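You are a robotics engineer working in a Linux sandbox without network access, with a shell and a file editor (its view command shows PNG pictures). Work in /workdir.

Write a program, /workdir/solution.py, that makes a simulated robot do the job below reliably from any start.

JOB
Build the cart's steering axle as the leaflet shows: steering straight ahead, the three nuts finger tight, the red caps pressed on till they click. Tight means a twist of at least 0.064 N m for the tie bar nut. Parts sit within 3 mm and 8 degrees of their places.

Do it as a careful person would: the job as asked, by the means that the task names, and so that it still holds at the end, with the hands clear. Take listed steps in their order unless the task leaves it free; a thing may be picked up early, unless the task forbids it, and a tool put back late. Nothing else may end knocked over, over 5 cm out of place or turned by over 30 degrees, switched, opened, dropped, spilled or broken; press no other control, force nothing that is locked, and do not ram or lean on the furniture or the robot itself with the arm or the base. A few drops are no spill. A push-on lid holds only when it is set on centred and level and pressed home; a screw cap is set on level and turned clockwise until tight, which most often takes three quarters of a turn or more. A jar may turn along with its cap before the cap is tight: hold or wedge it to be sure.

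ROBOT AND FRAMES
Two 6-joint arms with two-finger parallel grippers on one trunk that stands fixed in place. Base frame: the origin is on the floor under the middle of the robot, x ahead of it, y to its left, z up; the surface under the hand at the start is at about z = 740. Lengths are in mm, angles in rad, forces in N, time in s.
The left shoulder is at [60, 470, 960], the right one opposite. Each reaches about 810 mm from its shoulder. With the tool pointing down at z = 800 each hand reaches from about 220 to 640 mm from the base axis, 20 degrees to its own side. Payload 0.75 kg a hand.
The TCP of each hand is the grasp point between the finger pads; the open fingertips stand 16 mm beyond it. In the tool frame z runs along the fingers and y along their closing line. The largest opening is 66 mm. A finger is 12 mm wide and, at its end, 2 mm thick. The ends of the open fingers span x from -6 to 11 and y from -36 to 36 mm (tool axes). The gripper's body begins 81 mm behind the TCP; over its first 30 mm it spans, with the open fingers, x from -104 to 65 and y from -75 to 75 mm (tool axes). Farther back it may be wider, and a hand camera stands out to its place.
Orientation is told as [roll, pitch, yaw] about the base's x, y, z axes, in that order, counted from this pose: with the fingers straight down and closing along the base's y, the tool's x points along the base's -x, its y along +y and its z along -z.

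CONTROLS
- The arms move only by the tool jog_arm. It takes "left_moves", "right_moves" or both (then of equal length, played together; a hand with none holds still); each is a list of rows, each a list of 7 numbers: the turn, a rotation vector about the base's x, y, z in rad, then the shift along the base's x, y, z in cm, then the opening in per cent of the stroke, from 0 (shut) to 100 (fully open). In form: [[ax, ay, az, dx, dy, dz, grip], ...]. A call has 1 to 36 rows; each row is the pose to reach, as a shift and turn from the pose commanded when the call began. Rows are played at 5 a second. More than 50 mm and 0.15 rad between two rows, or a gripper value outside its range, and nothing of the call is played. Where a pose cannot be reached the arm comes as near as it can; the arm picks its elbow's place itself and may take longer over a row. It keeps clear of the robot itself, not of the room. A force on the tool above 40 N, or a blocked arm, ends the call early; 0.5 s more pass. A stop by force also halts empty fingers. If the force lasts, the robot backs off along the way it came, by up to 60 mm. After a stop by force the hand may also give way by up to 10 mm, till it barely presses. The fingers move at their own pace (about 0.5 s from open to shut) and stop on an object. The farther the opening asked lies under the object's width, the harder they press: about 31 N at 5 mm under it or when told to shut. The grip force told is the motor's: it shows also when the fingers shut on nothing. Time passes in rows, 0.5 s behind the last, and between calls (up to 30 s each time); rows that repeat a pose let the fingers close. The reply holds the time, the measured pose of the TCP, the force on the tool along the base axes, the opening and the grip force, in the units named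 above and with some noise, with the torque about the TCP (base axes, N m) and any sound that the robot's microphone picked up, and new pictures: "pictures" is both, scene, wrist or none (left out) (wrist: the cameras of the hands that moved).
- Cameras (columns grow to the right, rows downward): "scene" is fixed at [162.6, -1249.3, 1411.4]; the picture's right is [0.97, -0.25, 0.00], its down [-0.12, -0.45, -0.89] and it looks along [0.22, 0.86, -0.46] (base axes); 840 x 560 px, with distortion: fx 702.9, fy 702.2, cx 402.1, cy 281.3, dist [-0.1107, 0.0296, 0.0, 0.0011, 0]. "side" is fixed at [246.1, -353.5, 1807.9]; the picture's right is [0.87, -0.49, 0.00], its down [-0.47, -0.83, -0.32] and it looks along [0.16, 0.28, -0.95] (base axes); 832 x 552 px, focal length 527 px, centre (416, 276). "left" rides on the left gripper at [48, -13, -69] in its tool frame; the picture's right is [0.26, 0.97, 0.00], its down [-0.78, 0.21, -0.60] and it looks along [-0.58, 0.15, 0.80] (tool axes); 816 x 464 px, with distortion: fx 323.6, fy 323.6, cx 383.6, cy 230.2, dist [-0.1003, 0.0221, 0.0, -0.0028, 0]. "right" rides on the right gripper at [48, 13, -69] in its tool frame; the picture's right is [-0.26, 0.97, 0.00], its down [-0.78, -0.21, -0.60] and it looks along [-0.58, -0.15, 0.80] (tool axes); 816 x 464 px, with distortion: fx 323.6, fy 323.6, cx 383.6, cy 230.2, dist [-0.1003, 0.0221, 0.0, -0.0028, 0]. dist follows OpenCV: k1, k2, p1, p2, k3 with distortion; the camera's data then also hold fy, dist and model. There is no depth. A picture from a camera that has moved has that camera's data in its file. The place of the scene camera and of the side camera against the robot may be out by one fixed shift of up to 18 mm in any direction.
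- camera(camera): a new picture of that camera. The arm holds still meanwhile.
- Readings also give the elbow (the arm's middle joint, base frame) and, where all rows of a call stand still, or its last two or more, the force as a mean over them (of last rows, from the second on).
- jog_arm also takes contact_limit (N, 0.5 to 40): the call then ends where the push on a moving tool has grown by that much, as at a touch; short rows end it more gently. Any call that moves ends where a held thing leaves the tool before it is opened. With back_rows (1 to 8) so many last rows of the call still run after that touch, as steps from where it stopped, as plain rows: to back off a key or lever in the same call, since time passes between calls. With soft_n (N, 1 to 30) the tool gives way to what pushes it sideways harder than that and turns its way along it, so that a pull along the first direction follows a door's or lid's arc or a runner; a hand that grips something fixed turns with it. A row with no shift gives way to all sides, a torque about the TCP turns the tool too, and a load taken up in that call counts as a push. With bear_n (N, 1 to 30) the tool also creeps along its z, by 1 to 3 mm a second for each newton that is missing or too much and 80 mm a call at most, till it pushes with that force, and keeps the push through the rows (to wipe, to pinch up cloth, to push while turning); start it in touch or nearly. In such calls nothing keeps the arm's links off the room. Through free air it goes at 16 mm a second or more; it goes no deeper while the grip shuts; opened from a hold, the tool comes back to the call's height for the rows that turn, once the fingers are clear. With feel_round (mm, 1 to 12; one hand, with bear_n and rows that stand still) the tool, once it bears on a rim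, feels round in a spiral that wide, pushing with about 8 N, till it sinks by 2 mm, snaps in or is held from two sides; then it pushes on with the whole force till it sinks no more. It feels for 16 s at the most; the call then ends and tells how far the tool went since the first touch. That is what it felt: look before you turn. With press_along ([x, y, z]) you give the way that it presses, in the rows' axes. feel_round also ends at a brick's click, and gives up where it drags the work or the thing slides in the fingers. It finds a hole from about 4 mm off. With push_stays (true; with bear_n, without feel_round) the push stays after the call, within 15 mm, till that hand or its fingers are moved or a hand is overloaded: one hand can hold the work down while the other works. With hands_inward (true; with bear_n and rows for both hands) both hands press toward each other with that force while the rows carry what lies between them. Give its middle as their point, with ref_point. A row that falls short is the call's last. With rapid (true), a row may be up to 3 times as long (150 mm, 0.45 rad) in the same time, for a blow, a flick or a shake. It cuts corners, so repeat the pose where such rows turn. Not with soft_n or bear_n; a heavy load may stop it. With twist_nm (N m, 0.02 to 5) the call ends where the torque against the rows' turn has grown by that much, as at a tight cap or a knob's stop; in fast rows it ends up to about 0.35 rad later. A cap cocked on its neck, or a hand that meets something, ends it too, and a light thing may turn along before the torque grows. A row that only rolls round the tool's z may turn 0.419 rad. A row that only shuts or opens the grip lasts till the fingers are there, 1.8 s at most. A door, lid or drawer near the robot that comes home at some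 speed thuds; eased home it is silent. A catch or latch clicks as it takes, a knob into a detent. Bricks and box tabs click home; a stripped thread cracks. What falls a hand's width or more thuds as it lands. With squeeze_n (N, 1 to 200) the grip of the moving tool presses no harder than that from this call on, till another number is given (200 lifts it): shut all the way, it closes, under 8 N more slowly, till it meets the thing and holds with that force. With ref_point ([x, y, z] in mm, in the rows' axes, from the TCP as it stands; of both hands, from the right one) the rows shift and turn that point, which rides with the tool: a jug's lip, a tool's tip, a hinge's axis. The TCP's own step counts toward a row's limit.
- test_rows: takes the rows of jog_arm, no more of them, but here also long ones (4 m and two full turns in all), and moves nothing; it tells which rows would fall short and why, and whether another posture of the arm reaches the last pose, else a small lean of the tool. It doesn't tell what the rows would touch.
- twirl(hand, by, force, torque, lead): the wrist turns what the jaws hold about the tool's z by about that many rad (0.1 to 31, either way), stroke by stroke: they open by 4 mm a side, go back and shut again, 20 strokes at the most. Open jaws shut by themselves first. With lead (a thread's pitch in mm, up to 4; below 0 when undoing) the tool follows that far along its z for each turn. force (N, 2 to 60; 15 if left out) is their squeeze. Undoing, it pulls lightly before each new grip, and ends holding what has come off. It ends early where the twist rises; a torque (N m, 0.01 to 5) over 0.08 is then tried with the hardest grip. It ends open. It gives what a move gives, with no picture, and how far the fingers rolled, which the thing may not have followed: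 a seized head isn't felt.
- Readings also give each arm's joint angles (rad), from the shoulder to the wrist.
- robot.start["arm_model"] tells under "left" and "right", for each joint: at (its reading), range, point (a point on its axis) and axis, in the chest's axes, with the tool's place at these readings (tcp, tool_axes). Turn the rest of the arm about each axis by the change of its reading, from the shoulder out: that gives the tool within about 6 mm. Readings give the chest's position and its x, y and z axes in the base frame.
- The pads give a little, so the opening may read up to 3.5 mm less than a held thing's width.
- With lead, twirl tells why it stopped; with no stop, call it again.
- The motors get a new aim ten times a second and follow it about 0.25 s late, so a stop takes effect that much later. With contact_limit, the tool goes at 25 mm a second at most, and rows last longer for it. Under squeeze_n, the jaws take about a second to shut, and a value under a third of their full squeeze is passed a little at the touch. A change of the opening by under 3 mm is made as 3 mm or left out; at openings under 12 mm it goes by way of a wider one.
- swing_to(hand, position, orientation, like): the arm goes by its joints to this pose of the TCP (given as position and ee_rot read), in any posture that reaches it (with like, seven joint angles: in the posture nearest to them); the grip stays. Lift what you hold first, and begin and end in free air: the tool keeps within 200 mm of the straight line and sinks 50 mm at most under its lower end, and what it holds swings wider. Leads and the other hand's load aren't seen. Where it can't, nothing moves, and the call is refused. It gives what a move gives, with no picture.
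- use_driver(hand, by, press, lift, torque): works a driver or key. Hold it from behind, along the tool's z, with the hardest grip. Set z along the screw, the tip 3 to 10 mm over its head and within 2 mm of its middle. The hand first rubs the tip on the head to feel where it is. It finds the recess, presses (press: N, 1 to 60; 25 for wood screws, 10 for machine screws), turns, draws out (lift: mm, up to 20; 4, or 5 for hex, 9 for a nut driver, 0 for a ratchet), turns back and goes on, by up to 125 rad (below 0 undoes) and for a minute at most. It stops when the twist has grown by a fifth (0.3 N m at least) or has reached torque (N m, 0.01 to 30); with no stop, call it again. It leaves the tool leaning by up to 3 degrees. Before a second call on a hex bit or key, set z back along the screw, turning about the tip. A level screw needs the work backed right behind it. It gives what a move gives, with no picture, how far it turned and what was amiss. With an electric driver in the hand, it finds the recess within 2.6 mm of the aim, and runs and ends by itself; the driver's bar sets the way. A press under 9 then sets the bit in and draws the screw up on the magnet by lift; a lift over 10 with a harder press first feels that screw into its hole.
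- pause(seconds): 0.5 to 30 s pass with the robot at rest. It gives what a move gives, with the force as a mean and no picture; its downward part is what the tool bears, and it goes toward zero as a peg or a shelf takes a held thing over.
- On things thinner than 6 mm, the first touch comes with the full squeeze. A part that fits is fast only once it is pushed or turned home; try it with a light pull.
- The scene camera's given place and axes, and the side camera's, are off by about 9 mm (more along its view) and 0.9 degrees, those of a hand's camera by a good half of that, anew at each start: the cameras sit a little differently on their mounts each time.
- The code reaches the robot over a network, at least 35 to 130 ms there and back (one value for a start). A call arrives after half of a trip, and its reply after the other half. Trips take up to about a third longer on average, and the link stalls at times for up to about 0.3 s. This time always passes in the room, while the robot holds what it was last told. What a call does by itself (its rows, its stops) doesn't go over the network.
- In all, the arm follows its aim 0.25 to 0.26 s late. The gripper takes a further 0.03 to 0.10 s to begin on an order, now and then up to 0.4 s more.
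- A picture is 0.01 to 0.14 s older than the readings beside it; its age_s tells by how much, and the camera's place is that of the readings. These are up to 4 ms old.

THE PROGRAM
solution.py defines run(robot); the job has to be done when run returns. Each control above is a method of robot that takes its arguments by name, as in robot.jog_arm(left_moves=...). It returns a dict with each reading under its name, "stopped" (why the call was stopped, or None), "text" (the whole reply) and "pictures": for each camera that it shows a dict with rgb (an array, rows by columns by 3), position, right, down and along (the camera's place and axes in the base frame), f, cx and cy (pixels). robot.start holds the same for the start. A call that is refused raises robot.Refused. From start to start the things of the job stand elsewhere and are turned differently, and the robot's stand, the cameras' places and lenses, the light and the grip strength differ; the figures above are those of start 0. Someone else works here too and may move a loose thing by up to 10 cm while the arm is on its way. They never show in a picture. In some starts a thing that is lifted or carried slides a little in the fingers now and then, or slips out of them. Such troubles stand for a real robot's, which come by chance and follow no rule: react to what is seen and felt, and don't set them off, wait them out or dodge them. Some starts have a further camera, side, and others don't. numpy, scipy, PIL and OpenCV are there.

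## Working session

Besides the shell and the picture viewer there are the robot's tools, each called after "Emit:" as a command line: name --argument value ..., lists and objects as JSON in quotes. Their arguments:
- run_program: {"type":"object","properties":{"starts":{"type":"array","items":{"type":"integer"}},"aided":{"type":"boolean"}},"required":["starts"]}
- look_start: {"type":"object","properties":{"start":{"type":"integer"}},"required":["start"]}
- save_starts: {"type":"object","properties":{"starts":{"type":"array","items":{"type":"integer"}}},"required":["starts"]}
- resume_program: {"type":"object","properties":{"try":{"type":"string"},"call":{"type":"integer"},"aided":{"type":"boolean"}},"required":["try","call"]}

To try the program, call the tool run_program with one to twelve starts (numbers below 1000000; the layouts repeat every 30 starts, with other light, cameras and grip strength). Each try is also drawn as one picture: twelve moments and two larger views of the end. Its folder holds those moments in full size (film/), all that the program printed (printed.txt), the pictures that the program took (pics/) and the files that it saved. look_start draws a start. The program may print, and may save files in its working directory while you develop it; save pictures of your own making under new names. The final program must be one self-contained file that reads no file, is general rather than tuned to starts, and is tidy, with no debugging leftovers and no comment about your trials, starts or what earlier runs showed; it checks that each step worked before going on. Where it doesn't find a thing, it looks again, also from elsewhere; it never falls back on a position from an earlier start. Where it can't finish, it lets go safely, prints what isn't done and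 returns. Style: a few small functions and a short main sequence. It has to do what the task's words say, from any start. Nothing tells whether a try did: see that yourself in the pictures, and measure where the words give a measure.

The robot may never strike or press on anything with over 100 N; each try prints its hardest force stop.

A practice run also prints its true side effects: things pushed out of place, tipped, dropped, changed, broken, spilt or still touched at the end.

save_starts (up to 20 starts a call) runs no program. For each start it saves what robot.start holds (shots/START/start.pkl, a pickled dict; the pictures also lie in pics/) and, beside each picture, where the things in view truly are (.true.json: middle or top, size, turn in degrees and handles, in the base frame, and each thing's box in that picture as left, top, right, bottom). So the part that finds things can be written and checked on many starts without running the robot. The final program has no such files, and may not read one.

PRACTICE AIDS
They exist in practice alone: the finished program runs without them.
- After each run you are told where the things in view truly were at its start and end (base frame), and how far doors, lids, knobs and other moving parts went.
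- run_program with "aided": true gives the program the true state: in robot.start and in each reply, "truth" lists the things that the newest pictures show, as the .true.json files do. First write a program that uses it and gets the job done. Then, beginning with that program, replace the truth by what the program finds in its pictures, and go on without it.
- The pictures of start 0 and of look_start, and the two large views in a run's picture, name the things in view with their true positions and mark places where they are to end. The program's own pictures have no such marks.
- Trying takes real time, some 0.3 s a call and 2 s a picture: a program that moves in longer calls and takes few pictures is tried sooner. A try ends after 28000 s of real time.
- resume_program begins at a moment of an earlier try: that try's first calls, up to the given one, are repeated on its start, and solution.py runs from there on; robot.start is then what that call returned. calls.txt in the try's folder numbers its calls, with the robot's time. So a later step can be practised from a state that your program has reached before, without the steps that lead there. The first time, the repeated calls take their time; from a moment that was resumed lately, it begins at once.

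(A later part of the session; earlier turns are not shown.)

```bash
cd /workdir && cat src/g_moving.py src/h_planning.py
```

```text
# ---------------------------------------------------------------- moving about and looking

RAISE = np.array([0, -1.0, 0, 0, 1.0, 0])
PARKING = pose((250, 0, -10), DOWN)


class Trouble(Exception):
    """A step did not go as it should, and may be tried again."""


class Stuck(Exception):
    """The job cannot be finished."""


def travel(bench, arm, goal, picture=False):
    """Takes the tool to a pose, over everything that stands between, once the other arm is out of the way."""
    for other in bench.arms:
        if other is not arm and not other.parked:
            park(bench, other)
    arm.aims.append(goal)
    hop(bench, arm, goal, picture)


def hop(bench, arm, goal, picture=False):
    relief, points = bench.relief(arm.load), arm.hand_points()
    way = np.linspace(arm.q, arm.joints(goal), 30)
    for lift in np.arange(0, 0.5, 0.02):
        if relief.clearance(carry(arm.tool(way + lift * RAISE), points), 9).min() > 16 and clears_deck(way + lift * RAISE).all():
            break
    if not arm.follow([way[0] + lift * RAISE, way[-1] + lift * RAISE, way[-1]] if lift else [way[-1]], picture=picture):
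        raise Trouble(f'the {arm.hand} arm was stopped on its way')


def park(bench, arm):
    hop(bench, arm, shifted(PARKING, arm.shoulder))
    arm.parked = True


def look_at(bench, arm, place, distance, earlier=(), floor=45):
    """A picture of a place, with the hand turned otherwise than at the earlier tool poses."""
    bearing = np.arctan2(*(place - arm.shoulder)[1::-1])
    angles = np.mgrid[bearing:bearing + 1, -0.6:0.31:0.15, -1.6:1.61:0.2].reshape(3, -1).T
    rotations = np.tile(Rotation.from_euler('ZYZ', angles).as_matrix() @ DOWN, (4, 1, 1))
    sights, further = rotations @ unit(np.array([-0.25, 0.1 * arm.side, 0.96])), np.repeat([1, 1.15, 1.35, 1.7], len(angles))
    tools = pose(place - sights * (distance * further)[:, None] - rotations @ arm.mount[:3, 3], rotations)
    cost = 4 * further + 2 * sights[:, 2] + 0.1 * norm(arm.joints(tools) - arm.q, axis=1) + arm.dislike(tools)
    for tool in earlier:
        apart = Rotation.from_matrix(rotations @ tool[:3, :3].T).magnitude()
        cost += np.exp(-apart / 0.5) + np.exp(-angle_between(sights, place - carry(tool, arm.mount[:3, 3])) / 0.3)
    clear = bench.relief(arm.load).clearance(carry(tools, arm.hand_points()), 18) > floor
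    cost[~(clear & arm.reaches(tools))] = np.inf
    if np.isinf(cost.min()):
        raise Trouble(f'the {arm.hand} hand cannot look at {place.round()}')
    travel(bench, arm, tools[cost.argmin()], picture=True)
    return arm.look()


def find_jig(bench, arm):
    """Places the arm roughly against the jig. Gives a view of the beam and what was known of the arm's errors before."""
    views, found = [], []
    for x, y in ((0, 0), (0, 40), (-60, 0), (60, 0), (0, -80), (0, 100)):
        views.append(look_at(bench, arm, np.array([x, y * arm.side, 0.0]), 320, [view.tool for view in views], 70))
        found.append((*find_beam(views[-1]), views[-1]))
        score, beam_pose, view = max(found, key=lambda entry: entry[0])
        if score > 0.6 or (score > 0.45 and len(views) > 2):
            prior = arm.errors - np.r_[beam_pose[:3, 3], np.zeros(15)]
            arm.errors[:3] = carry(inverse(beam_pose), arm.shoulder)
            arm.errors[3] -= yaw_of(beam_pose)
            return view, prior
    raise Stuck(f'the {arm.hand} camera does not find the beam')


def calibrate(bench, arm):
    """Learns the arm's errors from views of the jig, which then go on over this arm's half of the table."""
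    view, prior = find_jig(bench, arm)
    views = [view]
    fit_errors(arm, views, prior, (20, 12, 7, 4))
    for x, y, distance in SURVEY:
        place = np.array([x, y * arm.side, 0.0])
        views.append(look_at(bench, arm, place, distance, [view.tool for view in views if view.aims_near(place)]))
        fit_errors(arm, views, prior, (20, 12, 7, 4) if len(views) < 5 else (10, 5))
    if np.median(fit_errors(arm, views, prior, (3, 2.5))) < 0.4:
        raise Stuck(f"the {arm.hand} camera's pictures do not fit the jig")
    bench.views += views


SURVEY = [(0, 60, 280), (0, 100, 240), (40, 40, 260), (0, 130, 180), (0, 85, 180), (130, 150, 260), (-90, 160, 240), (-90, 180, 240),
          (140, 260, 260), (150, 400, 280), (120, 420, 280), (-60, 400, 260), (-60, 380, 260)]

# ---------------------------------------------------------------- planning grasps

PAD = np.array([3.4, 0, 13.0])
LEANS = np.arange(-24, 24) * np.pi / 24
YAWS = turn(Z * np.arange(8)[:, None] * np.pi / 4)
HOVER, ROOM, PLAY = 40.0, 12.0, 7.0
SPOTS = [np.array([x, y, 0.0]) for x in (-100, -72, 75, 105) for y in range(-360, 361, 40)]
ANGLES = np.linspace(-1.1, 1.1, 11)
SWEEP = np.vstack([carry(pose(Y * y, turn(Z * angle)), kind.skin)[:, :2] for kind, y in zip(LINKS, PINS) for angle in ANGLES])


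class Seat:
    """Where a part belongs on another, how far over that place it has to start, and how far over it it is let go."""

    def __init__(self, host, place, rise, drop=0):
        self.host, self.place, self.rise, self.drop = host, place, rise, drop

    @property
    def pose(self):
        return pose(carry(self.host.pose, self.place))


class Plan:
    """One carry: the hand, its poses at the grasp and at the release, the part's width and its pose at the release."""

    def __init__(self, cost, arm, tool, release=None, width=0, goal=None, final=False):
        self.cost, self.arm, self.tool, self.release = cost, arm, tool, release
        self.width, self.goal, self.final = width, goal, final


def cost_of(plan):
    return plan.cost


def links(bench):
    return [link for kind in LINKS for link in bench.of(kind)]


def swept(place, margin):
    """Whether the links come this near to a place as they swing."""
    return norm(SWEEP - place[:2], axis=1).min() < margin


@functools.cache
def grasps(kind):
    """Tool poses in the part's frame for each grip and lean, with their widths and costs.

    A grip at no height is taken with the fingertips' lowest corners on the ground.
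    """
    points, closings, widths, costs = (np.array(column, float) for column in zip(*kind.grips))
    ahead = unit(np.cross(closings, -Z))
    rotations = np.stack([ahead, closings, np.cross(ahead, closings)], -1)[:, None] @ turn(Y * LEANS[:, None])
    low = 3 * (LEANS / 0.25).clip(-1, 1)
    corners = np.c_[PAD[0] - low, 0 * low, FINGERTIPS[0, 2] + (5 - abs(low)) * np.tan(abs(LEANS).clip(0, 1))]
    pads = np.where(points[:, None, 2:] > 0, PAD, corners)
    return pose(points[:, None] - (rotations @ pads[..., None])[..., 0], rotations), widths, costs[:, None] + np.minimum(2 * LEANS ** 2, 1)


def access(arm, kind, T, relief, rise, room):
    """For each grasp on a part at this pose, its cost and the tool's pose, at the best of the part's turns."""
    own, widths, _ = grasps(kind)
    spins = pose(rotation=turn(Z * np.arange(kind.turns)[:, None] * 2 * np.pi / kind.turns))
    tools = (T @ spins)[:, None, None] @ own
    costs = np.full(tools.shape[:3], np.inf)
    for grip, width in enumerate(widths):
        able = (tools[:, grip, :, 2, 2] < -0.55) & (abs(tools[:, grip, :, 2, 1]) < 0.45)
        if able.any():
            able[able] = arm.reaches(tools[:, grip][able]) & arm.reaches(shifted(tools[:, grip][able], Z * rise))
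        if able.any():
            costs[:, grip][able] = hand_cost(arm, tools[:, grip][able], width + room, relief)
    best = costs.argmin(0)
    return costs.min(0), np.take_along_axis(tools, best[None, ..., None, None], 0)[0]


def hand_cost(arm, tools, width, relief):
    """How awkward these poses are for an open hand: leaning, stretched out, twisted, close to things or with a flat view."""
    points, q = carry(tools, hand_points(width)), arm.joints(tools)
    body = points[:, :len(BODY_SKIN)]
    cost = 6 * (1 + tools[:, 2, 2]) + 6 * tools[:, 2, 1] ** 2 + 0.1 * q[:, 5] ** 2 + 0.3 * q[:, 3] ** 2 + 3 * (0.85 - q[:, 2]).clip(0)
    cost += 0.5 * (unit(PAD - arm.mount[:3, 3]) @ tools[:, 2, :3].T).clip(None, -0.2) ** -2 - 0.5
    cost += 1.0 * (relief.clearance(points, 4.5) < -1) + 1.0 * (relief.clearance(body, 9) < 10) + arm.dislike(tools)
    return np.where((relief.clearance(points, 1.5) > -1) & (relief.clearance(body, 4.5) > 2), cost, np.inf)


def pair(arm, part, pick, put, slips=(0,), final=False):
    """The best plan with one grasp for both ends, or with leans that differ by a few steps for a tilted release."""
    _, widths, costs = grasps(part.kind)
    totals = np.array([pick[0] + costs + np.roll(put[0], -slip, 1) + 0.4 * slip ** 2 for slip in slips])
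    slip, grip, lean = np.unravel_index(totals.argmin(), totals.shape)
    tool, release = pick[1][grip, lean], put[1][grip, (lean + slips[slip]) % len(LEANS)]
    return Plan(totals.min(), arm, tool, release, widths[grip], release @ inverse(tool) @ part.pose, final)


def free_places(bench, part, toward, rotations):
    """The part's poses at free places on the board, those on its way toward a place first."""
    kind, relief = part.kind, bench.relief(part)
    spots = sorted(SPOTS, key=lambda spot: norm(spot - toward) + 0.6 * norm(spot - part.middle))
    poses = rested(kind, np.concatenate([posed(kind, spot, rotations) for spot in spots]), relief)
    points = carry(poses, kind.skin)
    return poses[(abs(relief.under(points, 18)) < 0.5).all(1) & (abs(relief.under(points)) < 0.5).all(1)]


def plan_carry(bench, part, seat, arms=None):
    """The best way to take a part to its seat, or else to a place on the board from which that is easier."""
    kind, around, relief = part.kind, bench.relief(), bench.relief(part)
    picks = {arm: access(arm, kind, part.pose, around, HOVER, ROOM) for arm in arms or bench.arms}
    puts = {arm: access(arm, kind, shifted(seat.pose, Z * seat.drop), relief, seat.rise + 10, PLAY) for arm in bench.arms}
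    for costs, _ in puts.values():
        costs += (300 if kind is NUT else 5 * (kind.turns > 1)) * LEANS ** 2
    best = min((pair(arm, part, picks[arm], puts[arm], final=True) for arm in picks), key=cost_of)
    if best.cost < 3.5 or kind is TIE_BAR or all(np.isinf(costs).all() for costs, _ in picks.values()):
        return best
    for rotations in [YAWS[:1] if kind.turns > 6 else YAWS] + [YAWS @ turn(Y * np.pi / 2)] * int(part.tilt > 1):
        relays = (plan_relay(part, stage, seat.drop, relief, picks, puts) for stage in free_places(bench, part, seat.pose[:3, 3], rotations)[:160])
        best = min([best, *itertools.islice((plan for plan in relays if np.isfinite(plan.cost)), 12)], key=cost_of)
        if np.isfinite(best.cost):
            break
    return best


def plan_relay(part, stage, drop, relief, picks, puts):
    """The best way to take a part to a pose on the board, with the cost of going on from there."""
    kind, slips = part.kind, range(-3, 4) if part.kind.turns > 1 else (0,)
    over = {arm: access(arm, kind, shifted(stage, Z * drop), relief, HOVER, ROOM) for arm in picks}
    plan = min((pair(arm, part, picks[arm], over[arm], slips) for arm in picks), key=cost_of)
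    if np.isfinite(plan.cost):
        there = {arm: over[arm] if arm in over and not drop else access(arm, kind, stage, relief, HOVER, ROOM) for arm in puts}
        onward = min(pair(arm, part, there[arm], puts[arm]).cost for arm in puts)
        if stage[2, 2] < 0.5:
            upright = access(plan.arm, kind, pose(stage[:3, 3] * (1, 1, 0)), relief, HOVER, ROOM)
            onward = min(onward, 5 + pair(plan.arm, part, there[plan.arm], upright, slips).cost)
        plan.cost += 2 + onward
    return plan


def grasp_cost(bench, part, relief):
    return min((access(arm, part.kind, part.pose, relief, HOVER, ROOM)[0] + grasps(part.kind)[2]).min() for arm in bench.arms)


def plan_uncovering(bench, part):
    """The link that hinders the grasp on a part and an angle at which it does so least, if there is such a link."""
    if not swept(part.middle, 70):
        return None
    best, least = None, grasp_cost(bench, part, bench.relief()) - 1.8
    for link in bench.of(YOKE) if bench.tied else [link for link in links(bench) if link.seat and norm(link.middle - part.middle) < 170]:
        for angle in ANGLES:
            with bench.swung(link, angle):
                relief = bench.relief()
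            cost = grasp_cost(bench, part, relief) + 0.3 * abs(angle - yaw_of(link.pose))
            if cost < least:
                best, least = (link, angle), cost
    return best


def plan_haul(bench, part, goal, relief):
    """The best way to hold a part by its handle, from where it is to a goal in a relief, with no need to unwind the wrist between."""
    handle, ends, plans = Part(part.kind.handle, part.pose), ((part.pose, bench.relief()), (goal, relief)), []
    for arm in bench.arms:
        pick, put = (access(arm, handle.kind, T, around, HOVER, ROOM) for T, around in ends)
        pick[0][abs(arm.joints(pick[1]) - arm.joints(put[1]))[..., 5] > np.pi] = np.inf
        plans.append(pair(arm, handle, pick, put))
    return min(plans, key=cost_of)


def plan_swing(bench, link, angle):
    """The best way to swing a link to an angle, or else part of the way. Gives the plan, the link to hold and its last angle."""
    options, way = [], angle - yaw_of(link.pose)
    for share in (1, 0.6, 0.3):
        for held in links(bench) if bench.tied else [link]:
            aim = yaw_of(held.pose) + share * way
            with bench.swung(held, aim):
                goal, relief = held.pose, bench.relief()
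            plan = plan_haul(bench, held, goal, relief)
            plan.cost += 2 * (held is not link) + 10 * (1 - share)
            options.append((plan, held, aim))
            if plan.cost < 4:
                return options[-1]
    return min(options, key=lambda option: option[0].cost)


def plan_touch(bench, place):
    """The best way to reach a place high on the axle: with the hand upright, and the arm bent enough to move finely."""
    plans, leans = [], np.arange(0, 0.7, 0.02)
    for arm in bench.arms:
        rotations = turn(Z * np.arctan2(*(place - arm.shoulder)[1::-1])) @ turn(-Y * leans[:, None]) @ DOWN
        tools = pose(place - rotations @ PAD, rotations)
        costs = leans + 0.5 * (0.9 - arm.joints(tools)[:, 2]).clip(0) + 10 * ~arm.reaches(shifted(tools, Z * 30))
        plans.append(Plan(costs.min(), arm, tools[costs.argmin()]))
    return min(plans, key=cost_of)


def handy_angle(bench, link):
    """The angle of a link at which a hand works well at its stud, with a liking for the angle that it has."""
    def cost(angle):
        place = link.pose[:3, 3] + turn(Z * angle) @ (LEVER, 0, 20)
        return plan_touch(bench, place).cost + 0.05 * (angle != now) + 0.03 * abs(angle) + 0.01 * abs(angle - now)
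    now = yaw_of(link.pose)
    return min([now, *ANGLES], key=cost)
```

```bash
cd /workdir && cat src/j_fastening.py src/k_main.py; cat tools/hooks.py
```

```text
# ---------------------------------------------------------------- caps, nuts and steering

PITCH, SIXTH, ROLL, TWIST = 1.25, np.pi / 3, 2.62, 0.13
NUT_START, NUT_HOME, NUT_ROOM = 27.3, 20.0, 30.0
NUT_POINT = np.array([2.5, 0, PAD[2]])


def press_home(bench, cap):
    """Presses a cap with the shut fingertips, ever harder, till it clicks."""
    plan = plan_touch(bench, carry(cap.pose, Z * CAP.height))
    arm, tool = plan.arm, plan.tool
    tips = FINGERTIPS @ tool[:3, :3].T
    touching = pose(carry(cap.pose, Z * CAP.height) - np.average(tips, 0, np.exp(-2 * tips[:, 2])), tool[:3, :3])
    for forces in ((14, 22, 29), (29, 30)):
        arm.width = 0
        travel(bench, arm, shifted(touching, Z * 20), picture=True)
        seen = shifted(touching, bench.track(arm.look(), bench.beam))
        arm.slide(shifted(seen, Z * 5))
        arm.trim(shifted(seen, Z * 4), tolerance=1.5)
        for force in forces:
            if not arm.clicked:
                arm.bear(force)
                say('bear', force, gap(seen, arm.tool()) * [1, 1, 1, 57, 57, 57], arm.reply[arm.hand + '_force'], arm.clicked)  # dev
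        arm.rise(50, touch=True)
        arm.anchor()
        if arm.clicked:
            return
    check_seat(bench, arm, cap, cap.seat)
    raise Trouble('a red cap does not click')


def fit_cap(bench, seat):
    cap = fit(bench, CAP, seat)
    if not cap.fast and not any(arm.clicked for arm in bench.arms):
        press_home(bench, cap)
    cap.fast = True
    for arm in bench.arms:
        arm.clicked = False


def bites(arm):
    """Turns a nut that is held on its stud. Tells whether a light pull shows that the thread has taken."""
    if arm.q[5] > 0.6:
        arm.roll(-arm.q[5])
    arm.roll(ROLL - arm.q[5], -Z)
    low = arm.tool()
    for height in (10, 15):
        arm.slide(shifted(low, Z * height), touch=True)
        say('pull', height, gap(low, arm.tool())[:3], arm.reply[arm.hand + '_force'], arm.opening)  # dev
        risen = arm.tool()[2, 3] - low[2, 3]
        if risen < height - 4 and arm.push < -4:
            return arm.slide(low, touch=True)
        if risen > 7.5:
            break
    return False


def start_nut(bench, plan, seat):
    arm, nut = plan.arm, plan.arm.load
    next(goal for goal, _ in offers(bench, plan, seat, 6) if bites(arm))
    let_go(arm, NUT_ROOM - PLAY, HOVER)
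    check_seat(bench, arm, nut, seat)


def take_nut(bench, arm, nut, tool, higher):
    """Rolls the open hand back by whole flats of the nut, and shuts it on the nut, clear of the washer. Tells whether it has it."""
    start = arm.q[5] - (arm.q[5] + ROLL + 0.2) // SIXTH * SIXTH
    arm.roll(start - arm.q[5], pictures='wrist')
    link, height = nut.seat.host, max(nut.seat.place[2] + 2, NUT_HOME + 4.5) + higher
    shift = bench.track(arm.look(), link, 0.45)
    goal = pose(carry(link.pose, (LEVER, 0, height)) + shift, tool[:3, :3] @ turn(Z * (start - arm.joints(tool)[5])))
    arm.slide(goal @ pose(-NUT_POINT))
    arm.trim(goal, pose(NUT_POINT), 1.5, 6)
    arm.grip(0)
    say('nut taken', gap(goal, arm.tool() @ pose(NUT_POINT)) * [1, 1, 1, 57, 57, 57], 'opening', arm.opening, 'height', round(nut.seat.place[2] - NUT_HOME, 1))  # dev
    return on_nut(arm)


def on_nut(arm):
    return 11 < arm.opening < 15.5


def stroke(arm, nut, angle, proof):
    """Turns the held nut on, and draws its stud toward the steering angle meanwhile. Tells whether the twist stopped it."""
    start, height, link = arm.q[5], nut.seat.place[2], nut.seat.host
    by, step = (1.8, 0.08) if proof else (ROLL - start, 0.4 if height > NUT_HOME + 1.6 else 0.16)
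    draw = link.pose[:3, 1] * np.clip(LEVER * (angle - yaw_of(link.pose)), -4, 4) * (not proof)
    orbit = arm.tool()[:3, :3] @ (turn(Z * by) @ NUT_POINT - NUT_POINT)
    free = arm.roll(by, draw - orbit - Z * by * PITCH / (2 * np.pi), step, twist_nm=TWIST)
    nut.seat.place = (LEVER, 0, max(height - (arm.q[5] - start) * PITCH / (2 * np.pi), NUT_HOME))
    say('stroke', proof, round(arm.q[5] - start, 2), free, arm.opening, arm.reply[arm.hand + '_force'], arm.reply[arm.hand + '_torque'], nut_truth(arm))  # dev
    return not free and on_nut(arm)


def tighten(bench, nut, angle):
    """Runs a nut down by strokes of the wrist, till the twist stops a stroke and then a slow one with a new grip."""
    plan = plan_touch(bench, carry(nut.seat.host.pose, (LEVER, 0, NUT_HOME)))
    arm, tool = plan.arm, plan.tool
    arm.width, stopped, higher, misses = NUT_ROOM, False, 0.0, 0
    say('tighten', arm.hand, 'lean', round(np.degrees(angle_between(tool[:3, 2], -Z))), 'bend', arm.joints(tool)[2].round(2))  # dev
    travel(bench, arm, shifted(tool, Z * 25))
    for _ in range(22):
        if take_nut(bench, arm, nut, tool, higher):
            proof, misses = stopped, 0
            stopped = stroke(arm, nut, angle, proof)
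            nut.fast = bool(proof and stopped and nut.seat.place[2] < NUT_HOME + 2.5)
        else:
            higher, misses = np.clip(higher + (1.5 if arm.opening > 13 else -1.5), -3, 4.5), misses + 1
        arm.grip(NUT_ROOM)
        arm.rise(HOVER if nut.fast else 12, picture=nut.fast)
        if nut.fast:
            bench.track(arm.look(), nut.seat.host, 0.3)
            return
        if misses > 3:
            look_at(bench, arm, nut.middle, 150, floor=20)
            check_seat(bench, arm, nut, nut.seat)
            raise Trouble('the fingers do not find the nut')
    raise Trouble('the nut does not get tight')


def fit_nut(bench, seat):
    nut = fit_on_stud(bench, NUT, seat, start_nut)
    if not nut.fast:
        mark(bench, 'tighten')  # dev
        tighten(bench, nut, handy_angle(bench, seat.host))


def fit_on_stud(bench, kind, seat, method=slide_on):
    """Swings a link to where its stud is handy, and fits a part on that."""
    recover(bench, seat)
    angle, link = handy_angle(bench, seat.host), bench.of(YOKE)[0] if bench.tied else seat.host
    if abs(angle - yaw_of(seat.host.pose)) > 0.15 and not bench.occupant(kind, seat):
        stands_at(bench, link, angle, 0.1)
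    return fit(bench, kind, seat, method)


def steer(bench, plan, link, angle, tolerance):
    """Swings a link to an angle by its handle, watching it, as the arm may give way before the link does."""
    arm, aim, way = feasible(plan, link).arm, yaw_of(link.pose), np.sign(angle - yaw_of(link.pose))
    take_hold(bench, link, plan)
    own, arm.load = inverse(arm.held), None
    for _ in range(30):
        left = way * (angle - yaw_of(link.pose))
        if left < tolerance / 2 or not arm.holds(plan.width) or abs(aim - yaw_of(link.pose)) > 0.5:
            break
        step = way * np.clip(left - 0.03 * (left > 0.1), 0.015, 0.3)
        aim += step
        bench.swing(link, yaw_of(link.pose) + step)
        arm.follow([arm.joints(pose(link.pose[:3, 3] + turn(Z * aim) @ own[:3, 3], link.pose[:3, :3] @ own[:3, :3]))], picture=True, touch=True)
        bench.track(arm.look(), link, 0.3)
        say('steer', round(np.degrees(aim), 1), arm.reply[arm.hand + '_force'], arm.opening)  # dev
    let_go(arm, plan.width + 5, HOVER)


def stands_at(bench, link, angle, tolerance):
    """Looks whether a link stands at an angle, and steers it there if it does not."""
    place = carry(link.pose, (40, 0, 0))
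    bench.track(look_at(bench, bench.nearest_arm(place), place, 170, floor=20), link, 0.45)
    stands = abs(yaw_of(link.pose) - angle) < tolerance
    for _ in range(0 if stands else 3):
        steer(bench, *plan_swing(bench, link, angle), tolerance)
        if abs(yaw_of(link.pose) - angle) < 0.2:
            break
    return stands


def set_steering(bench, angle, tolerance):
    """Sets the steering to an angle, till all three links are seen to stand so."""
    mark(bench, 'set_steering')  # dev
    for slack in np.linspace(1, 1.8, 6):
        if all([stands_at(bench, bench.of(kind)[0], angle, tolerance * slack) for kind in (YOKE, RIGHT_KNUCKLE, LEFT_KNUCKLE)]):
            return
    raise Stuck('the steering does not stay where it is set')


# ---------------------------------------------------------------- the leaflet's steps

def insist(bench, step, *arguments):
    """Repeats a step till it goes through without trouble, each time in other ways than those that failed."""
    for attempt in range(8):
        for arm in bench.arms:
            arm.aims, arm.shunned = [], arm.shunned + arm.aims if attempt else []
        try:
            return step(bench, *arguments)
        except Trouble as trouble:
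            reason = str(trouble)
            print(f'Trying again, as {reason}.')
    raise Stuck(reason)


def survey(bench):
    for arm in bench.arms:
        insist(bench, calibrate, arm)
    bench.find_leaflet()
    bench.take_stock(bench.views, bench.missing())
    event('survey', bench.views)  # dev
    bench.views = []
    for kind in bench.missing():
        seek(bench, kind)


def fit_collars(bench):
    for y in PINS:
        insist(bench, fit, COLLAR, Seat(bench.beam, (0, y, BEAM_TOP), 50))


def fit_links(bench):
    def clear_pin(bench):
        recover(bench)
        if DRAWBAR_PIN in bench.missing():
            seek(bench, DRAWBAR_PIN)
        move_aside(bench, bench.of(DRAWBAR_PIN)[0])
    insist(bench, clear_pin)
    for kind, y in ((YOKE, PINS[1]), (RIGHT_KNUCKLE, PINS[0]), (LEFT_KNUCKLE, PINS[2])):
        insist(bench, fit, kind, Seat(bench.beam, (0, y, BEAM_TOP + 8), 42))


def fit_caps(bench):
    for y in PINS:
        insist(bench, fit_cap, Seat(bench.beam, (0, y, BEAM_TOP + 40), 10))


def fit_spacers(bench):
    for link in links(bench):
        insist(bench, fit_on_stud, SPACER, Seat(link, (LEVER, 0, PLATE), STUD_TOP - PLATE))


def fit_tie_bar(bench):
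    def attempt(bench):
        recover(bench, seat)
        if not bench.occupant(TIE_BAR, seat):
            set_steering(bench, handy_angle(bench, seat.host), 0.012)
        fit(bench, TIE_BAR, seat)
    seat = Seat(bench.of(YOKE)[0], (LEVER, 0, 14), STUD_TOP - 14)
    insist(bench, attempt)


def fit_washers(bench):
    for link in links(bench):
        insist(bench, fit_on_stud, WASHER, Seat(link, (LEVER, 0, 18), STUD_TOP - 18, 4))


def fit_nuts(bench):
    for link in links(bench)[::-1]:
        insist(bench, fit_nut, Seat(link, (LEVER, 0, NUT_START), STUD_TOP - NUT_START))


def fit_drawbar_pin(bench):
    insist(bench, set_steering, 0, 0.05)
    insist(bench, fit, DRAWBAR_PIN, Seat(bench.of(YOKE)[0], (-78, 0, PLATE - 30), 30))


def set_straight(bench):
    insist(bench, set_steering, 0, 0.018)


STEPS = [(survey, 'finding the parts'), (fit_collars, 'the thrust collars'), (fit_links, 'the yoke and the knuckles'),
         (fit_caps, 'the red caps'), (fit_spacers, 'the spacers'), (fit_tie_bar, 'the tie bar'), (fit_washers, 'the washers'),
         (fit_nuts, 'the nuts'), (fit_drawbar_pin, 'the drawbar pin'), (set_straight, 'steering straight ahead')]


def withdraw(bench):
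    """Lays down what the hands hold and takes them clear."""
    with contextlib.suppress(Trouble):
        recover(bench)
    for arm in bench.arms:
        with contextlib.suppress(Trouble):
            park(bench, arm)


def run(robot):
    bench = Bench([Arm(robot, 'right'), Arm(robot, 'left')]) if not STATE else resumed(robot)  # dev
    bench = Bench([Arm(robot, 'right'), Arm(robot, 'left')])  # final
    for rank, (step, _) in enumerate(STEPS):
        if rank < getattr(bench, 'rank', 0): continue  # dev
        bench.rank = rank  # dev
        try:
            step(bench)
        except (Stuck, robot.Refused) as reason:
            print(f'Stopped, as {reason}. Not done: {", ".join(words for _, words in STEPS[rank:])}.')
            break
    else:
        print('The steering axle is built.')
    withdraw(bench)
    mark(bench, 'end')  # dev

# ================= development hooks =================
import pickle as _pk, io as _io, base64 as _b64, zlib as _zl, time as _tm, traceback as _tb
np.set_printoptions(precision=2, suppress=True, linewidth=200)
LOG = dict(views=[], calls=[], events=[])
CALLS = [CALL0]
class Counted:
    def __init__(s, r): s._r = r; s.start = r.start; s.Refused = r.Refused
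    def __getattr__(s, n):
        f = getattr(s._r, n)
        def g(**k):
            o = f(**k); CALLS[0] += 1
            LOG['calls'].append((CALLS[0], n, k, {a: b for a, b in o.items() if a not in ('pictures',)}))
            if o.get('stopped') or any('out of reach' in a for a in o): say('CALL', n, o.get('stopped'), [a for a in o if 'out of reach' in a])
            for a in o:
                if not a.startswith(('left_', 'right_', 'left j', 'right j', 'chest', 'time_s', 'stopped', 'text', 'pictures', 'stops so far', 'truth', 'right joints allow', 'left joints allow')): say('KEY', a, o[a])
            return o
        return g
def say(*a): print(f'[{CALLS[0]} {LOG["calls"][-1][3]["time_s"] if LOG["calls"] else 0:.0f}s]', *a, flush=True)
_look0 = Arm.look
def _look(s):
    v = _look0(s); v.call, v.hand = CALLS[0], s.hand; LOG['views'].append(dumps(v)); return v
Arm.look = _look
KINDS = {k.name: k for k in list(globals().values()) if isinstance(k, Kind)}
def _new(name): return object.__new__(globals()[name])
class _P(_pk.Pickler):
    def __init__(s, f, light): super().__init__(f); s.light = light
    def persistent_id(s, o):
        if o is _new: return ('new',)
        if isinstance(o, Kind): return ('kind', o.name)
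        if isinstance(o, Counted): return ('robot',)
        if isinstance(o, View): return ('view', {k: v for k, v in o.__dict__.items() if k not in ('rgb', 'smooth', 'linear', 'fingers')})
    def reducer_override(s, o):
        for c, drop in ((Arm, ('robot', 'reply')), (Part, ()), (Seat, ()), (Bench, ('views',))):
            if isinstance(o, c): return _new, (c.__name__,), {k: v for k, v in o.__dict__.items() if k not in drop}
        return NotImplemented
Part.seat = None
Part.fast = False
def nut_truth(arm): return [(t['name'][-6:], t['centre'], t['yaw'], t['tilt']) for t in arm.reply.get('truth', []) if 'nut' in t['name'] and t['centre'][2] > 790]
Arm.lead = -SAG
Arm.clicked = False
Arm.shunned = ()
Arm.aims = []
def dumps(o):
    f = _io.BytesIO(); _P(f, True).dump(o); return f.getvalue()
def loads(b, robot=None, folder=None):
    class U(_pk.Unpickler):
        def persistent_load(s, p):
            if p[0] == 'kind': return KINDS[p[1]]
            if p[0] == 'robot': return robot
            if p[0] == 'new': return _new
            o = object.__new__(dict(view=View, arm=Arm, part=Part, bench=Bench)[p[0]]); o.__dict__.update(p[1])
            if p[0] == 'arm':
                o.robot, o.load = robot, None
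                if robot: o.read(robot.start)
            if p[0] == 'bench':
                o.views = []; o.beam = Part(BEAM, np.eye(4)); o.lost = np.zeros(3)
                for a, i in zip(o.arms, o.load): a.load = None if i is None else o.parts[i]
            if p[0] == 'view':
                o.signals = {}; o.fingers = [(FINGERS[side], o.tool @ pose(Y * side * o.opening / 2)) for side in FINGERS]
                o.__class__ = LazyView; o.folder = folder
            return o
    o = U(_io.BytesIO(b)).load()
    if isinstance(o, Bench):
        o.views = []
        for a in o.arms:
            a.robot = robot
            if robot: a.read(robot.start)
    return o
class LazyView(View):
    def __getattr__(s, n):
        if n not in ('rgb', 'smooth'): raise AttributeError(n)
        s.rgb = cv2.imread(picfile(s.folder, s.call, s.hand))[..., ::-1].copy(); s.smooth = cv2.GaussianBlur(s.rgb, (0, 0), 0.9)
        return s.__dict__[n]
def mark(bench, name):
    say('MARK', name); open(f'state_{CALLS[0]:04d}.pkl', 'wb').write(dumps(bench))
def event(*a): LOG['events'].append(dumps((CALLS[0], *a)))
def resumed(robot):
    b = loads(_zl.decompress(_b64.b64decode(STATE)), robot)
    if 'fixup' in globals(): fixup(b)
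    return b
_inner_run = run
def run(robot):
    try: _inner_run(Counted(robot))
    except BaseException: _tb.print_exc()
    finally: open('log.pkl', 'wb').write(dumps(LOG))
```

```bash
cd /workdir && cat /tmp/w2.py; cat tools/ex.sh; ls runs | tail -12; grep -n "Trying\|Stopped\|MARK" runs/026_start9/printed.txt | tail -32
```

```text
exec(open('/workdir/tools/lib.py').read())
ims=[];R=[]
STUD=[hub_and_stud()[1]]
for s in (1,4,5,7,9,13,22,26):
    E=getlog(f'026_start{s}')['events'];k0=0
    for a,b in zip(E,E[1:]):
        if b[1]=='track' and b[2] in LINKS:
            v=b[3+1][0];L=b[3];parts=b[5];host=parts[b[6]]
            tied=any(p.kind is TIE_BAR and p.seat for p in parts)
            if not tied or any(p.kind is NUT and p.seat and p.seat.host is host for p in parts): continue
            p=carry(L,(LEVER,0,STUD_TOP));n=130;r=10
            if norm(v.eye-p)>150 or not v.inside(v.pixels(p),20): continue
            sh=L[:3,3]-host.pose[:3,3]
            scene=[(JIG,pose(sh))]+[(q.kind.solids if q is not host else [x for x in q.kind.solids if x.colour!='brass'],shifted(q.pose,sh*bool(q.seat))) for q in parts]
            val,share=fit_edges(lambda x:[(STUD,shifted(L,x))],[v],scene,np.array([1.2,1.2,.3]),(7,4,2.5))
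            e=v.edges(STUD,shifted(L,val),scene+[(STUD,shifted(L,val))],2.5)
            R.append((*val,share,len(e[0]),e[3].sum()))
            k0+=1
            if k0%2 and norm(val)<1: continue
            u=v.pixels(p);k=r*323/carry(inverse(v.camera),p)[2]/n*2;M=np.array([[-k,0,u[0]+k*n/2],[0,-k,u[1]+k*n/2]])
            im=cv2.warpAffine((255*((v.rgb*v.balance()).clip(0,255)/255)**.7).astype('uint8')[...,::-1],M,(n,n),flags=cv2.INTER_CUBIC|cv2.WARP_INVERSE_MAP)
            to=lambda a:tuple(((M[:,2]-a)/k).round().astype(int))
            for LL,c in ((L,(255,0,0)),(shifted(L,val),(0,255,0))):
                for q in v.pixels(carry(LL,np.c_[circle(LEVER,0,4,12),np.full(12,STUD_TOP-1.4)])): cv2.circle(im,to(q),1,c,-1)
            for q,g in zip(v.distort(e[2]),e[3]):
                if g: cv2.circle(im,to(q),1,(0,0,255),-1)
            cv2.putText(im,f'{s} {b[0]} {norm(val):.1f} {share:.1f}',(2,12),0,.4,(255,255,255));ims.append(im)
R=np.array(R);print(len(R),np.sqrt((R**2).mean(0)));tile(ims[:117])
#!/bin/bash
# ex.sh RUN a b : printed lines of calls a..b
awk -v a=$2 -v b=$3 '{ if (match($0,/^\[[0-9]+ /)) n=substr($0,2,RLENGTH-2)+0; if (n>=a && n<=b) print }' /workdir/runs/$1/printed.txt | cut -c1-${4:-200}
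024_start7
025_start0
026_start1
026_start13
026_start16
026_start22
026_start26
026_start3
026_start4
026_start5
026_start7
026_start9
171:[223 561s] MARK red cap
187:[245 606s] MARK red cap
208:[279 673s] MARK red cap
216:[296 723s] MARK red cap
224:[311 766s] MARK red cap
232:[325 797s] MARK red cap
247:[348 834s] MARK spacer
274:[393 939s] MARK spacer
282:[407 971s] MARK spacer
303:[437 1031s] MARK spacer
321:[461 1080s] MARK set_steering
364:[505 1163s] MARK tie bar
377:[524 1199s] MARK washer
390:[541 1227s] MARK washer
421:[573 1285s] MARK washer
429:[587 1317s] MARK washer
439:Trying again, as the washer is not between the fingers.
442:Trying again, as the washer is not where it was seen.
443:[609 1359s] MARK washer
449:Trying again, as the washer is not where it was seen.
450:[616 1388s] MARK washer
456:Trying again, as the fingers have missed the washer.
457:[632 1425s] MARK washer
461:Trying again, as the washer is not where it was seen.
462:[639 1449s] MARK washer
474:Trying again, as the washer is not where it was seen.
475:[651 1491s] MARK washer
479:Trying again, as the washer is not where it was seen.
480:[655 1504s] MARK washer
490:Trying again, as the washer is not where it was seen.
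491:Stopped, as the washer is not where it was seen. Not done: the washers, the nuts, the drawbar pin, steering straight ahead.
492:[670 1552s] MARK end
```

```bash
cd /workdir && for s in 1 4 5 7 13 22 26 16; do echo "== $s"; awk '/MARK tie bar/{f=1} /MARK washer/{f=0} f' runs/026_start$s/printed.txt | grep "lined up\|threading\|down\|Trying\|in hand" | cut -c1-130 | head -14; done
```

```text
== 1
[537 1071s] in hand 0.85 33.3 [ 0.75  0.03 -0.85] [-0.09  0.4  -0.12]
[539 1074s] in hand 0.66 33.3 [-0.14 -0.01  0.75] [0.18 0.4  0.18]
[541 1076s] lined up [0. 0.] [ 0.77  0.02 18.18 -0.05 -0.09 -0.02]
[542 1077s] threading [ 1.22 -0.05  8.89  0.17 -0.16  0.15] rise 16.3 [0.0, -0.1, -0.6]
[543 1079s] down 0 [ 1.56  0.23  2.13  0.3  -0.19  0.01] [1.2, -1.4, 4.7]
== 4
[542 1096s] in hand 0.84 33.6 [ 0.7   0.56 -0.13] [-0.    0.1  -0.06]
[544 1100s] in hand 0.62 33.6 [0.21 0.12 0.08] [ 0.2  -0.89  0.17]
[548 1104s] lined up [0. 0.] [-0.5  -0.69 18.46 -0.16  0.01 -0.1 ]
[549 1105s] threading [-0.06  0.77 10.42  0.14 -0.13  0.16] rise 16.3 [-0.1, -0.6, -0.3]
[550 1106s] down 0 [ 3.86  2.73  8.99  1.   -1.32  0.27] [-0.1, 0.4, 8.5]
[551 1108s] down 1 [ 5.18  3.32  8.28  0.99 -1.23  0.04] [-2.4, -2.5, 11.4]
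[552 1109s] down 2 [ 7.4   4.81  7.84  0.33 -2.37 -0.35] [0.7, -0.6, 10.5]
[553 1110s] down 3 [ 8.61  5.68  7.6   2.49 -2.61 -0.26] [1.0, 0.1, 9.7]
[554 1111s] down 4 [ 8.34  5.57  7.56  1.59 -0.4  -0.37] [-2.2, -2.5, 10.3]
[555 1112s] down 5 [ 7.18  2.29  1.28 -0.47 -1.91  0.48] [1.6, 0.1, 7.7]
== 5
[410 877s] in hand 0.63 33.3 [-0.61  0.71  3.74] [ 0.39 -1.97 -0.58]
[412 880s] in hand 0.59 33.3 [ 0.18  0.15 -0.2 ] [ 0.02  0.27 -0.01]
[413 881s] lined up [0. 0.] [ 0.49 -0.39 18.06 -0.09  0.34 -0.36]
[414 882s] threading [ 2.32  1.26 13.1   0.19 -0.25 -0.01] rise 16.3 [-1.2, -0.2, 1.2]
[416 884s] in hand 0.62 33.3 [ 0.88  0.07 -0.99] [0.05 0.07 0.23]
[420 889s] lined up [-0.25 -0.25] [-0.56 -0.2  18.17 -0.24 -0.35 -0.  ]
[421 890s] threading [ 0.6   1.89 13.71  0.67 -0.51  0.15] rise 16.3 [1.0, 1.0, 1.2]
[423 892s] in hand 0.63 33.3 [ 0.09  0.27 -0.18] [ 0.1  -0.63  0.01]
[424 893s] lined up [-0.25 -0.5 ] [ 0.43 -0.44 20.08  0.16 -0.25  0.17]
[425 894s] threading [-0.74 -0.44  7.1  -0.1   0.47 -0.03] rise 16.3 [-0.8, -0.7, 0.0]
[426 895s] down 0 [ 0.17  0.86 -1.78  0.08  0.26  0.1 ] [-1.6, -1.7, 2.5]
== 7
[580 1176s] in hand 0.87 33.5 [ 1.46 -0.35 -1.01] [-0.23  0.76  0.31]
[582 1179s] in hand 0.72 33.5 [ 0.8  -0.1   0.39] [ 0.1   0.37 -0.01]
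[584 1181s] lined up [0. 0.] [-0.13  0.1  18.86 -0.07 -0.12  0.04]
[585 1182s] threading [ 2.68  2.03 17.77  0.77 -0.54  0.13] rise 16.3 [-2.2, -3.0, 8.8]
[587 1185s] in hand 0.72 33.5 [-0.09  0.01  0.21] [ 0.22 -0.21 -0.29]
[590 1188s] lined up [0. 0.] [ 0.6  -0.38 19.44 -0.46 -0.8   0.16]
[591 1189s] threading [-0.52 -0.34  8.67 -0.14  0.15 -0.03] rise 16.3 [-1.2, -1.2, -0.1]
[592 1190s] down 0 [ 0.7   1.14  2.22  0.43  0.03 -0.25] [-1.2, -0.2, 5.1]
== 13
[500 1054s] in hand 0.88 32.9 [ 0.83  0.43 -0.52] [0.19 0.46 0.29]
[502 1057s] in hand 0.85 32.9 [ 0.31  0.21 -0.23] [ 0.23 -0.48  0.13]
[504 1060s] lined up [0. 0.] [ 0.32 -0.05 19.34  0.08 -0.43  0.11]
[505 1061s] threading [ 0.2  -0.51  9.59 -0.12 -0.08 -0.13] rise 16.3 [-1.1, -0.3, -1.0]
[506 1062s] down 0 [ 1.25  0.57  1.65 -0.1  -0.34 -0.35] [-2.6, -1.3, 4.8]
== 22
[428 884s] in hand 0.93 33.5 [0.35 0.17 0.21] [-0.07 -0.09 -0.03]
[430 887s] in hand 0.93 33.5 [ 0.03 -0.09 -0.1 ] [-0.07  0.09  0.02]
[434 892s] lined up [0. 0.] [ 0.87  1.87 19.05  0.05 -0.05  0.12]
[435 893s] threading [ 1.22  3.03 17.23  0.37 -0.36 -0.09] rise 16.3 [-1.2, -0.3, 8.1]
[437 895s] in hand 0.93 33.5 [-0.39  0.03 -0.59] [-0.06  0.68  0.11]
[441 900s] lined up [ 0.   -0.25] [-0.03 -0.04 17.83 -0.13 -0.24  0.28]
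[442 901s] threading [-0.21 -0.31 10.83  0.11 -0.04 -0.04] rise 16.3 [0.5, -0.2, -0.2]
[443 902s] down 0 [ 0.35  0.47  0.64  0.17 -0.04 -0.21] [0.2, 0.0, 2.3]
== 26
[496 1030s] in hand 0.85 33.2 [ 0.89 -0.45 -1.47] [-0.27  0.62 -0.12]
[498 1034s] in hand 0.7 33.2 [-0.47  0.25  0.24] [0.4  0.1  0.47]
[500 1036s] lined up [0. 0.] [-0.58  0.16 18.63  0.14  0.1  -0.22]
[501 1037s] threading [ 1.74  1.27 11.56  0.16 -0.54  0.21] rise 16.3 [-1.8, -1.0, -0.3]
[502 1039s] down 0 [ 4.43  2.65  9.3   0.9  -1.36  0.4 ] [0.4, -1.2, 7.4]
[503 1040s] down 1 [ 4.55  2.75  9.    0.89 -1.36  0.29] [-1.6, -1.9, 11.0]
[504 1041s] down 2 [ 5.92  3.92  8.65  0.13 -2.27 -0.18] [-1.6, -2.4, 12.5]
[505 1042s] down 3 [ 4.8   3.34  3.    2.   -1.19 -1.12] [0.1, -0.2, 8.3]
== 16
[455 944s] in hand 0.75 33.4 [ 0.36  0.31 -1.42] [ 0.25  1.24 -0.25]
[457 947s] in hand 0.73 33.4 [-0.16 -0.03 -0.3 ] [-0.19  0.24 -0.1 ]
[459 950s] lined up [0. 0.] [ 0.43  0.3  18.82  0.05 -0.33 -0.05]
[460 951s] threading [ 3.77 -2.18 18.58 -1.09 -0.69  0.71] rise 16.3 [-0.5, 1.3, 6.3]
[462 953s] in hand 0.77 33.4 [ 0.63 -0.11  0.2 ] [-0.22 -0.4  -0.13]
[466 958s] lined up [0. 0.] [-0.4  -0.59 19.18 -0.09  0.1  -0.05]
[467 959s] threading [ 2.69 -2.25 18.94 -0.92 -0.41  0.66] rise 16.3 [-0.7, 1.0, 7.5]
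[469 962s] in hand 0.61 33.4 [-0.2  -0.03 -0.14] [-0.18  0.75 -0.12]
[471 964s] lined up [0. 0.] [ 0.1  -0.73 20.21  0.01 -0.52 -0.03]
[472 965s] threading [ 2.76 -2.23 18.69 -0.63 -1.12 -0.4 ] rise 16.3 [-2.3, 3.1, 9.7]
[474 968s] in hand 0.58 33.4 [-0.31  0.12  0.28] [-0.05  1.38  0.09]
[477 971s] lined up [-0.25  0.  ] [-0.25  0.55 18.7   0.52 -0.51  0.09]
[478 972s] threading [-0.67 -0.11 11.12 -0.25  0.06 -0.22] rise 16.3 [-1.3, 1.3, 2.0]
[479 973s] down 0 [ 3.08 -2.88 10.98 -1.04 -0.8  -0.15] [-1.5, 2.9, 10.2]
```

```bash
cd /workdir && tools/ex.sh 026_start9 587 670 150; tools/ex.sh 026_start13 236 268 150
```

```text
[587 1317s] examine washer 0.88 [-96.33  42.26   0.98] moved [ 0.73  0.29 -3.61] tilt 0
[587 1317s] MARK washer
[590 1330s] examine washer 0.9 [-95.56  41.54   0.82] moved [ 0.78 -0.72 -0.16] tilt 0
[590 1330s] plan left 0.7 True [ 53.96 199.06  54.7 ] tilt 0
[593 1334s] at grasp [ 0.5  -0.03  0.31  0.19 -0.    0.27]
[595 1337s] gripped [ 1.19 -0.43  0.22  0.04 -0.07  0.09] 19.5 of 20.0
[596 1338s] in hand 0.64 19.5 [0.69 0.41 0.46] [-0.03  0.82  0.02]
[598 1342s] in hand 0.64 19.5 [-0.12  0.05  0.18] [-0.02  1.55  0.  ]
[598 1342s] track left knuckle 0.42 [-0.22 -0.55  0.14] 46.1
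[601 1346s] lined up [0. 0.] [ 0.23 -0.36 15.85 -0.07  0.05  0.12]
[602 1347s] threading [ 2.14 -0.7   8.87 -0.31 -0.53  0.07] rise 12.3 [1.1, 0.3, 3.4]
Trying again, as the washer is not between the fingers.
[606 1354s] set down [ 2.98 -1.23  4.76 -0.4  -0.62  0.17]
[609 1359s] examine washer -0.01 [-57.6  330.99   1.02] moved [11.43 12.42 -4.81] tilt 0
Trying again, as the washer is not where it was seen.
[609 1359s] MARK washer
[611 1365s] identify washer [-60. 316.] [-64. 313.   1.] -0.95 0
[613 1375s] identify washer [-180.  352.] [-189.  350.  -11.] -0.4 0
[613 1375s] identify washer [-60. 316.] [-53. 275.   1.] -0.01 0
[613 1375s] identify washer [ 42. 184.] [ 40. 187.  46.] 0.22 64
[616 1388s] examine washer -0.51 [ 22.93 178.92  37.7 ] moved [-17.56  -8.48  -8.64] tilt 0
Trying again, as the washer is not where it was seen.
[616 1388s] MARK washer
[619 1397s] identify washer [-180.  310.] [-189.  306.  -11.] 0.28 0
[622 1407s] examine washer 0.02 [-172.25  322.04  -10.99] moved [17.21 16.41 -0.04] tilt 0
[622 1407s] plan left 0.7 True [ 55.48 197.64  54.7 ] tilt 0
[627 1418s] at grasp [-1.09  0.08  0.64  0.14  0.22 -0.32]
[629 1420s] gripped [-0.32 -0.16  0.56  0.06  0.01 -0.33] 0.0 of 20.0
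Trying again, as the fingers have missed the washer.
[632 1425s] MARK washer
[637 1441s] identify washer [-186.  400.] [-194.  415.  -11.] 0.19 0
[637 1441s] identify washer [-186.  346.] [-202.  356.  -11.] -0.03 0
[639 1449s] examine washer -0.23 [-217.91  425.09  -10.92] moved [-24.15   9.91   0.07] tilt 0
Trying again, as the washer is not where it was seen.
[639 1449s] MARK washer
[644 1463s] identify washer [-186.  430.] [-216.  426.  -11.] -0.38 0
[644 1463s] identify washer [-54. 316.] [-58. 276.   1.] -0.41 0
[644 1463s] identify washer [-186.  538.] [-194.  555.  -11.] 0.12 0
[646 1471s] identify washer [-186.  430.] [-191.  416.  -11.] -0.55 0
[646 1471s] identify washer [-186.  358.] [-192.  354.  -11.] -0.24 0
[646 1471s] identify washer [-60. 310.] [-60. 270.   1.] -0.53 0
[648 1479s] identify washer [-180.  478.] [-192.  467.  -11.] 0.21 0
[648 1479s] identify washer [-186.  430.] [-192.  426.  -11.] -0.19 0
[648 1479s] identify washer [-180.  544.] [-191.  548.  -11.] 0.15 0
[648 1479s] identify washer [-186.  358.] [-185.  323.  -11.] -0.31 0
[651 1491s] examine washer -0.12 [-173.3   482.09  -10.99] moved [18.76 15.34 -0.01] tilt 0
Trying again, as the washer is not where it was seen.
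[651 1491s] MARK washer
[653 1497s] identify washer [-186.  472.] [-193.  485.  -11.] 0.08 0
[653 1497s] identify washer [-186.  514.] [-193.  527.  -11.] 0.15 0
[655 1504s] examine washer -0.32 [-191.89  543.5   -10.99] moved [ 1.09 16.57 -0.01] tilt 0
Trying again, as the washer is not where it was seen.
[655 1504s] MARK washer
[660 1519s] identify washer [-186.  538.] [-191.  564.  -11.] -0.5 0
[662 1525s] identify washer [-48.  52.] [-68.  52.   1.] 0.03 0
[662 1525s] identify washer [-186.  538.] [-191.  564.  -11.] -0.5 0
[662 1525s] identify washer [-180.  466.] [-188.  501.  -11.] -0.27 0
[662 1525s] identify washer [-66. 310.] [-67. 306.   1.] -0.9 0
[664 1533s] identify washer [-186.  538.] [-192.  547.  -11.] -0.33 0
[664 1533s] identify washer [-66. 310.] [-64. 304.   1.] -0.88 0
[666 1538s] identify washer [-48.  52.] [-62.  50.   1.] 0.49 0
[668 1547s] examine washer -0.53 [-72.74  27.91   1.02] moved [-10.39 -22.04   0.11] tilt 0
Trying again, as the washer is not where it was seen.
Stopped, as the washer is not where it was seen. Not done: the washers, the nuts, the drawbar pin, steering straight ahead.
[670 1552s] MARK end
real s 2256 cpu s 243
[236 555s] in hand 0.88 20.5 [-0.2   0.    0.15] [-0.02 -0.04 -0.02]
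[236 555s] track beam 0.62 [-0.08  0.38  0.15] 0.0
[239 558s] lined up [-0.5   0.75] [-0.35  1.06 13.55  0.3  -0.37  0.19]
[240 559s] threading [ 0.27 -0.29  3.56 -0.24 -0.01 -0.26] rise 10 [0.6, -0.4, 1.5]
[241 560s] down 0 [ 0.37 -0.39  1.56 -0.24 -0.01 -0.26] [-1.6, 2.7, 5.5]
[244 565s] track beam 0.63 [-0.07  0.36  0.35] 0.0
[244 565s] seat red cap 0.89 0.99 [0.03 0.13 1.63]
[246 573s] track beam 0.63 [0.31 0.37 0.27] 0.0
[251 580s] bear 14 [ -9.79  16.08 -13.85   2.09  -1.22   1.56] [0.1, 1.9, 4.9] False
[252 583s] bear 22 [-16.29  30.93 -53.81   3.7   -2.05   2.28] [-5.2, 1.4, 17.5] False
[253 586s] bear 29 [-15.9   31.33 -54.1    3.77  -2.21   2.27] [-13.4, -8.0, 28.8] False
[254 587s] CALL jog_arm stopped in row 2 (right hand): the force on the tool passed its limit at 49 N (the readings are from after the stop); the comm
[257 590s] track beam 0.59 [0.07 0.3  0.26] 0.0
[260 596s] KEY heard snap
[260 596s] bear 29 [ 0.97  2.69  1.58  0.61 -0.74  0.11] [-13.5, -11.9, 29.8] True
[262 598s] MARK red cap
[262 598s] uncover red cap [-15.99 196.15   6.69] left knuckle 0.2200000000000002
[264 607s] track left knuckle 0.53 [ 0.42  0.37 -0.23] 0.6
```

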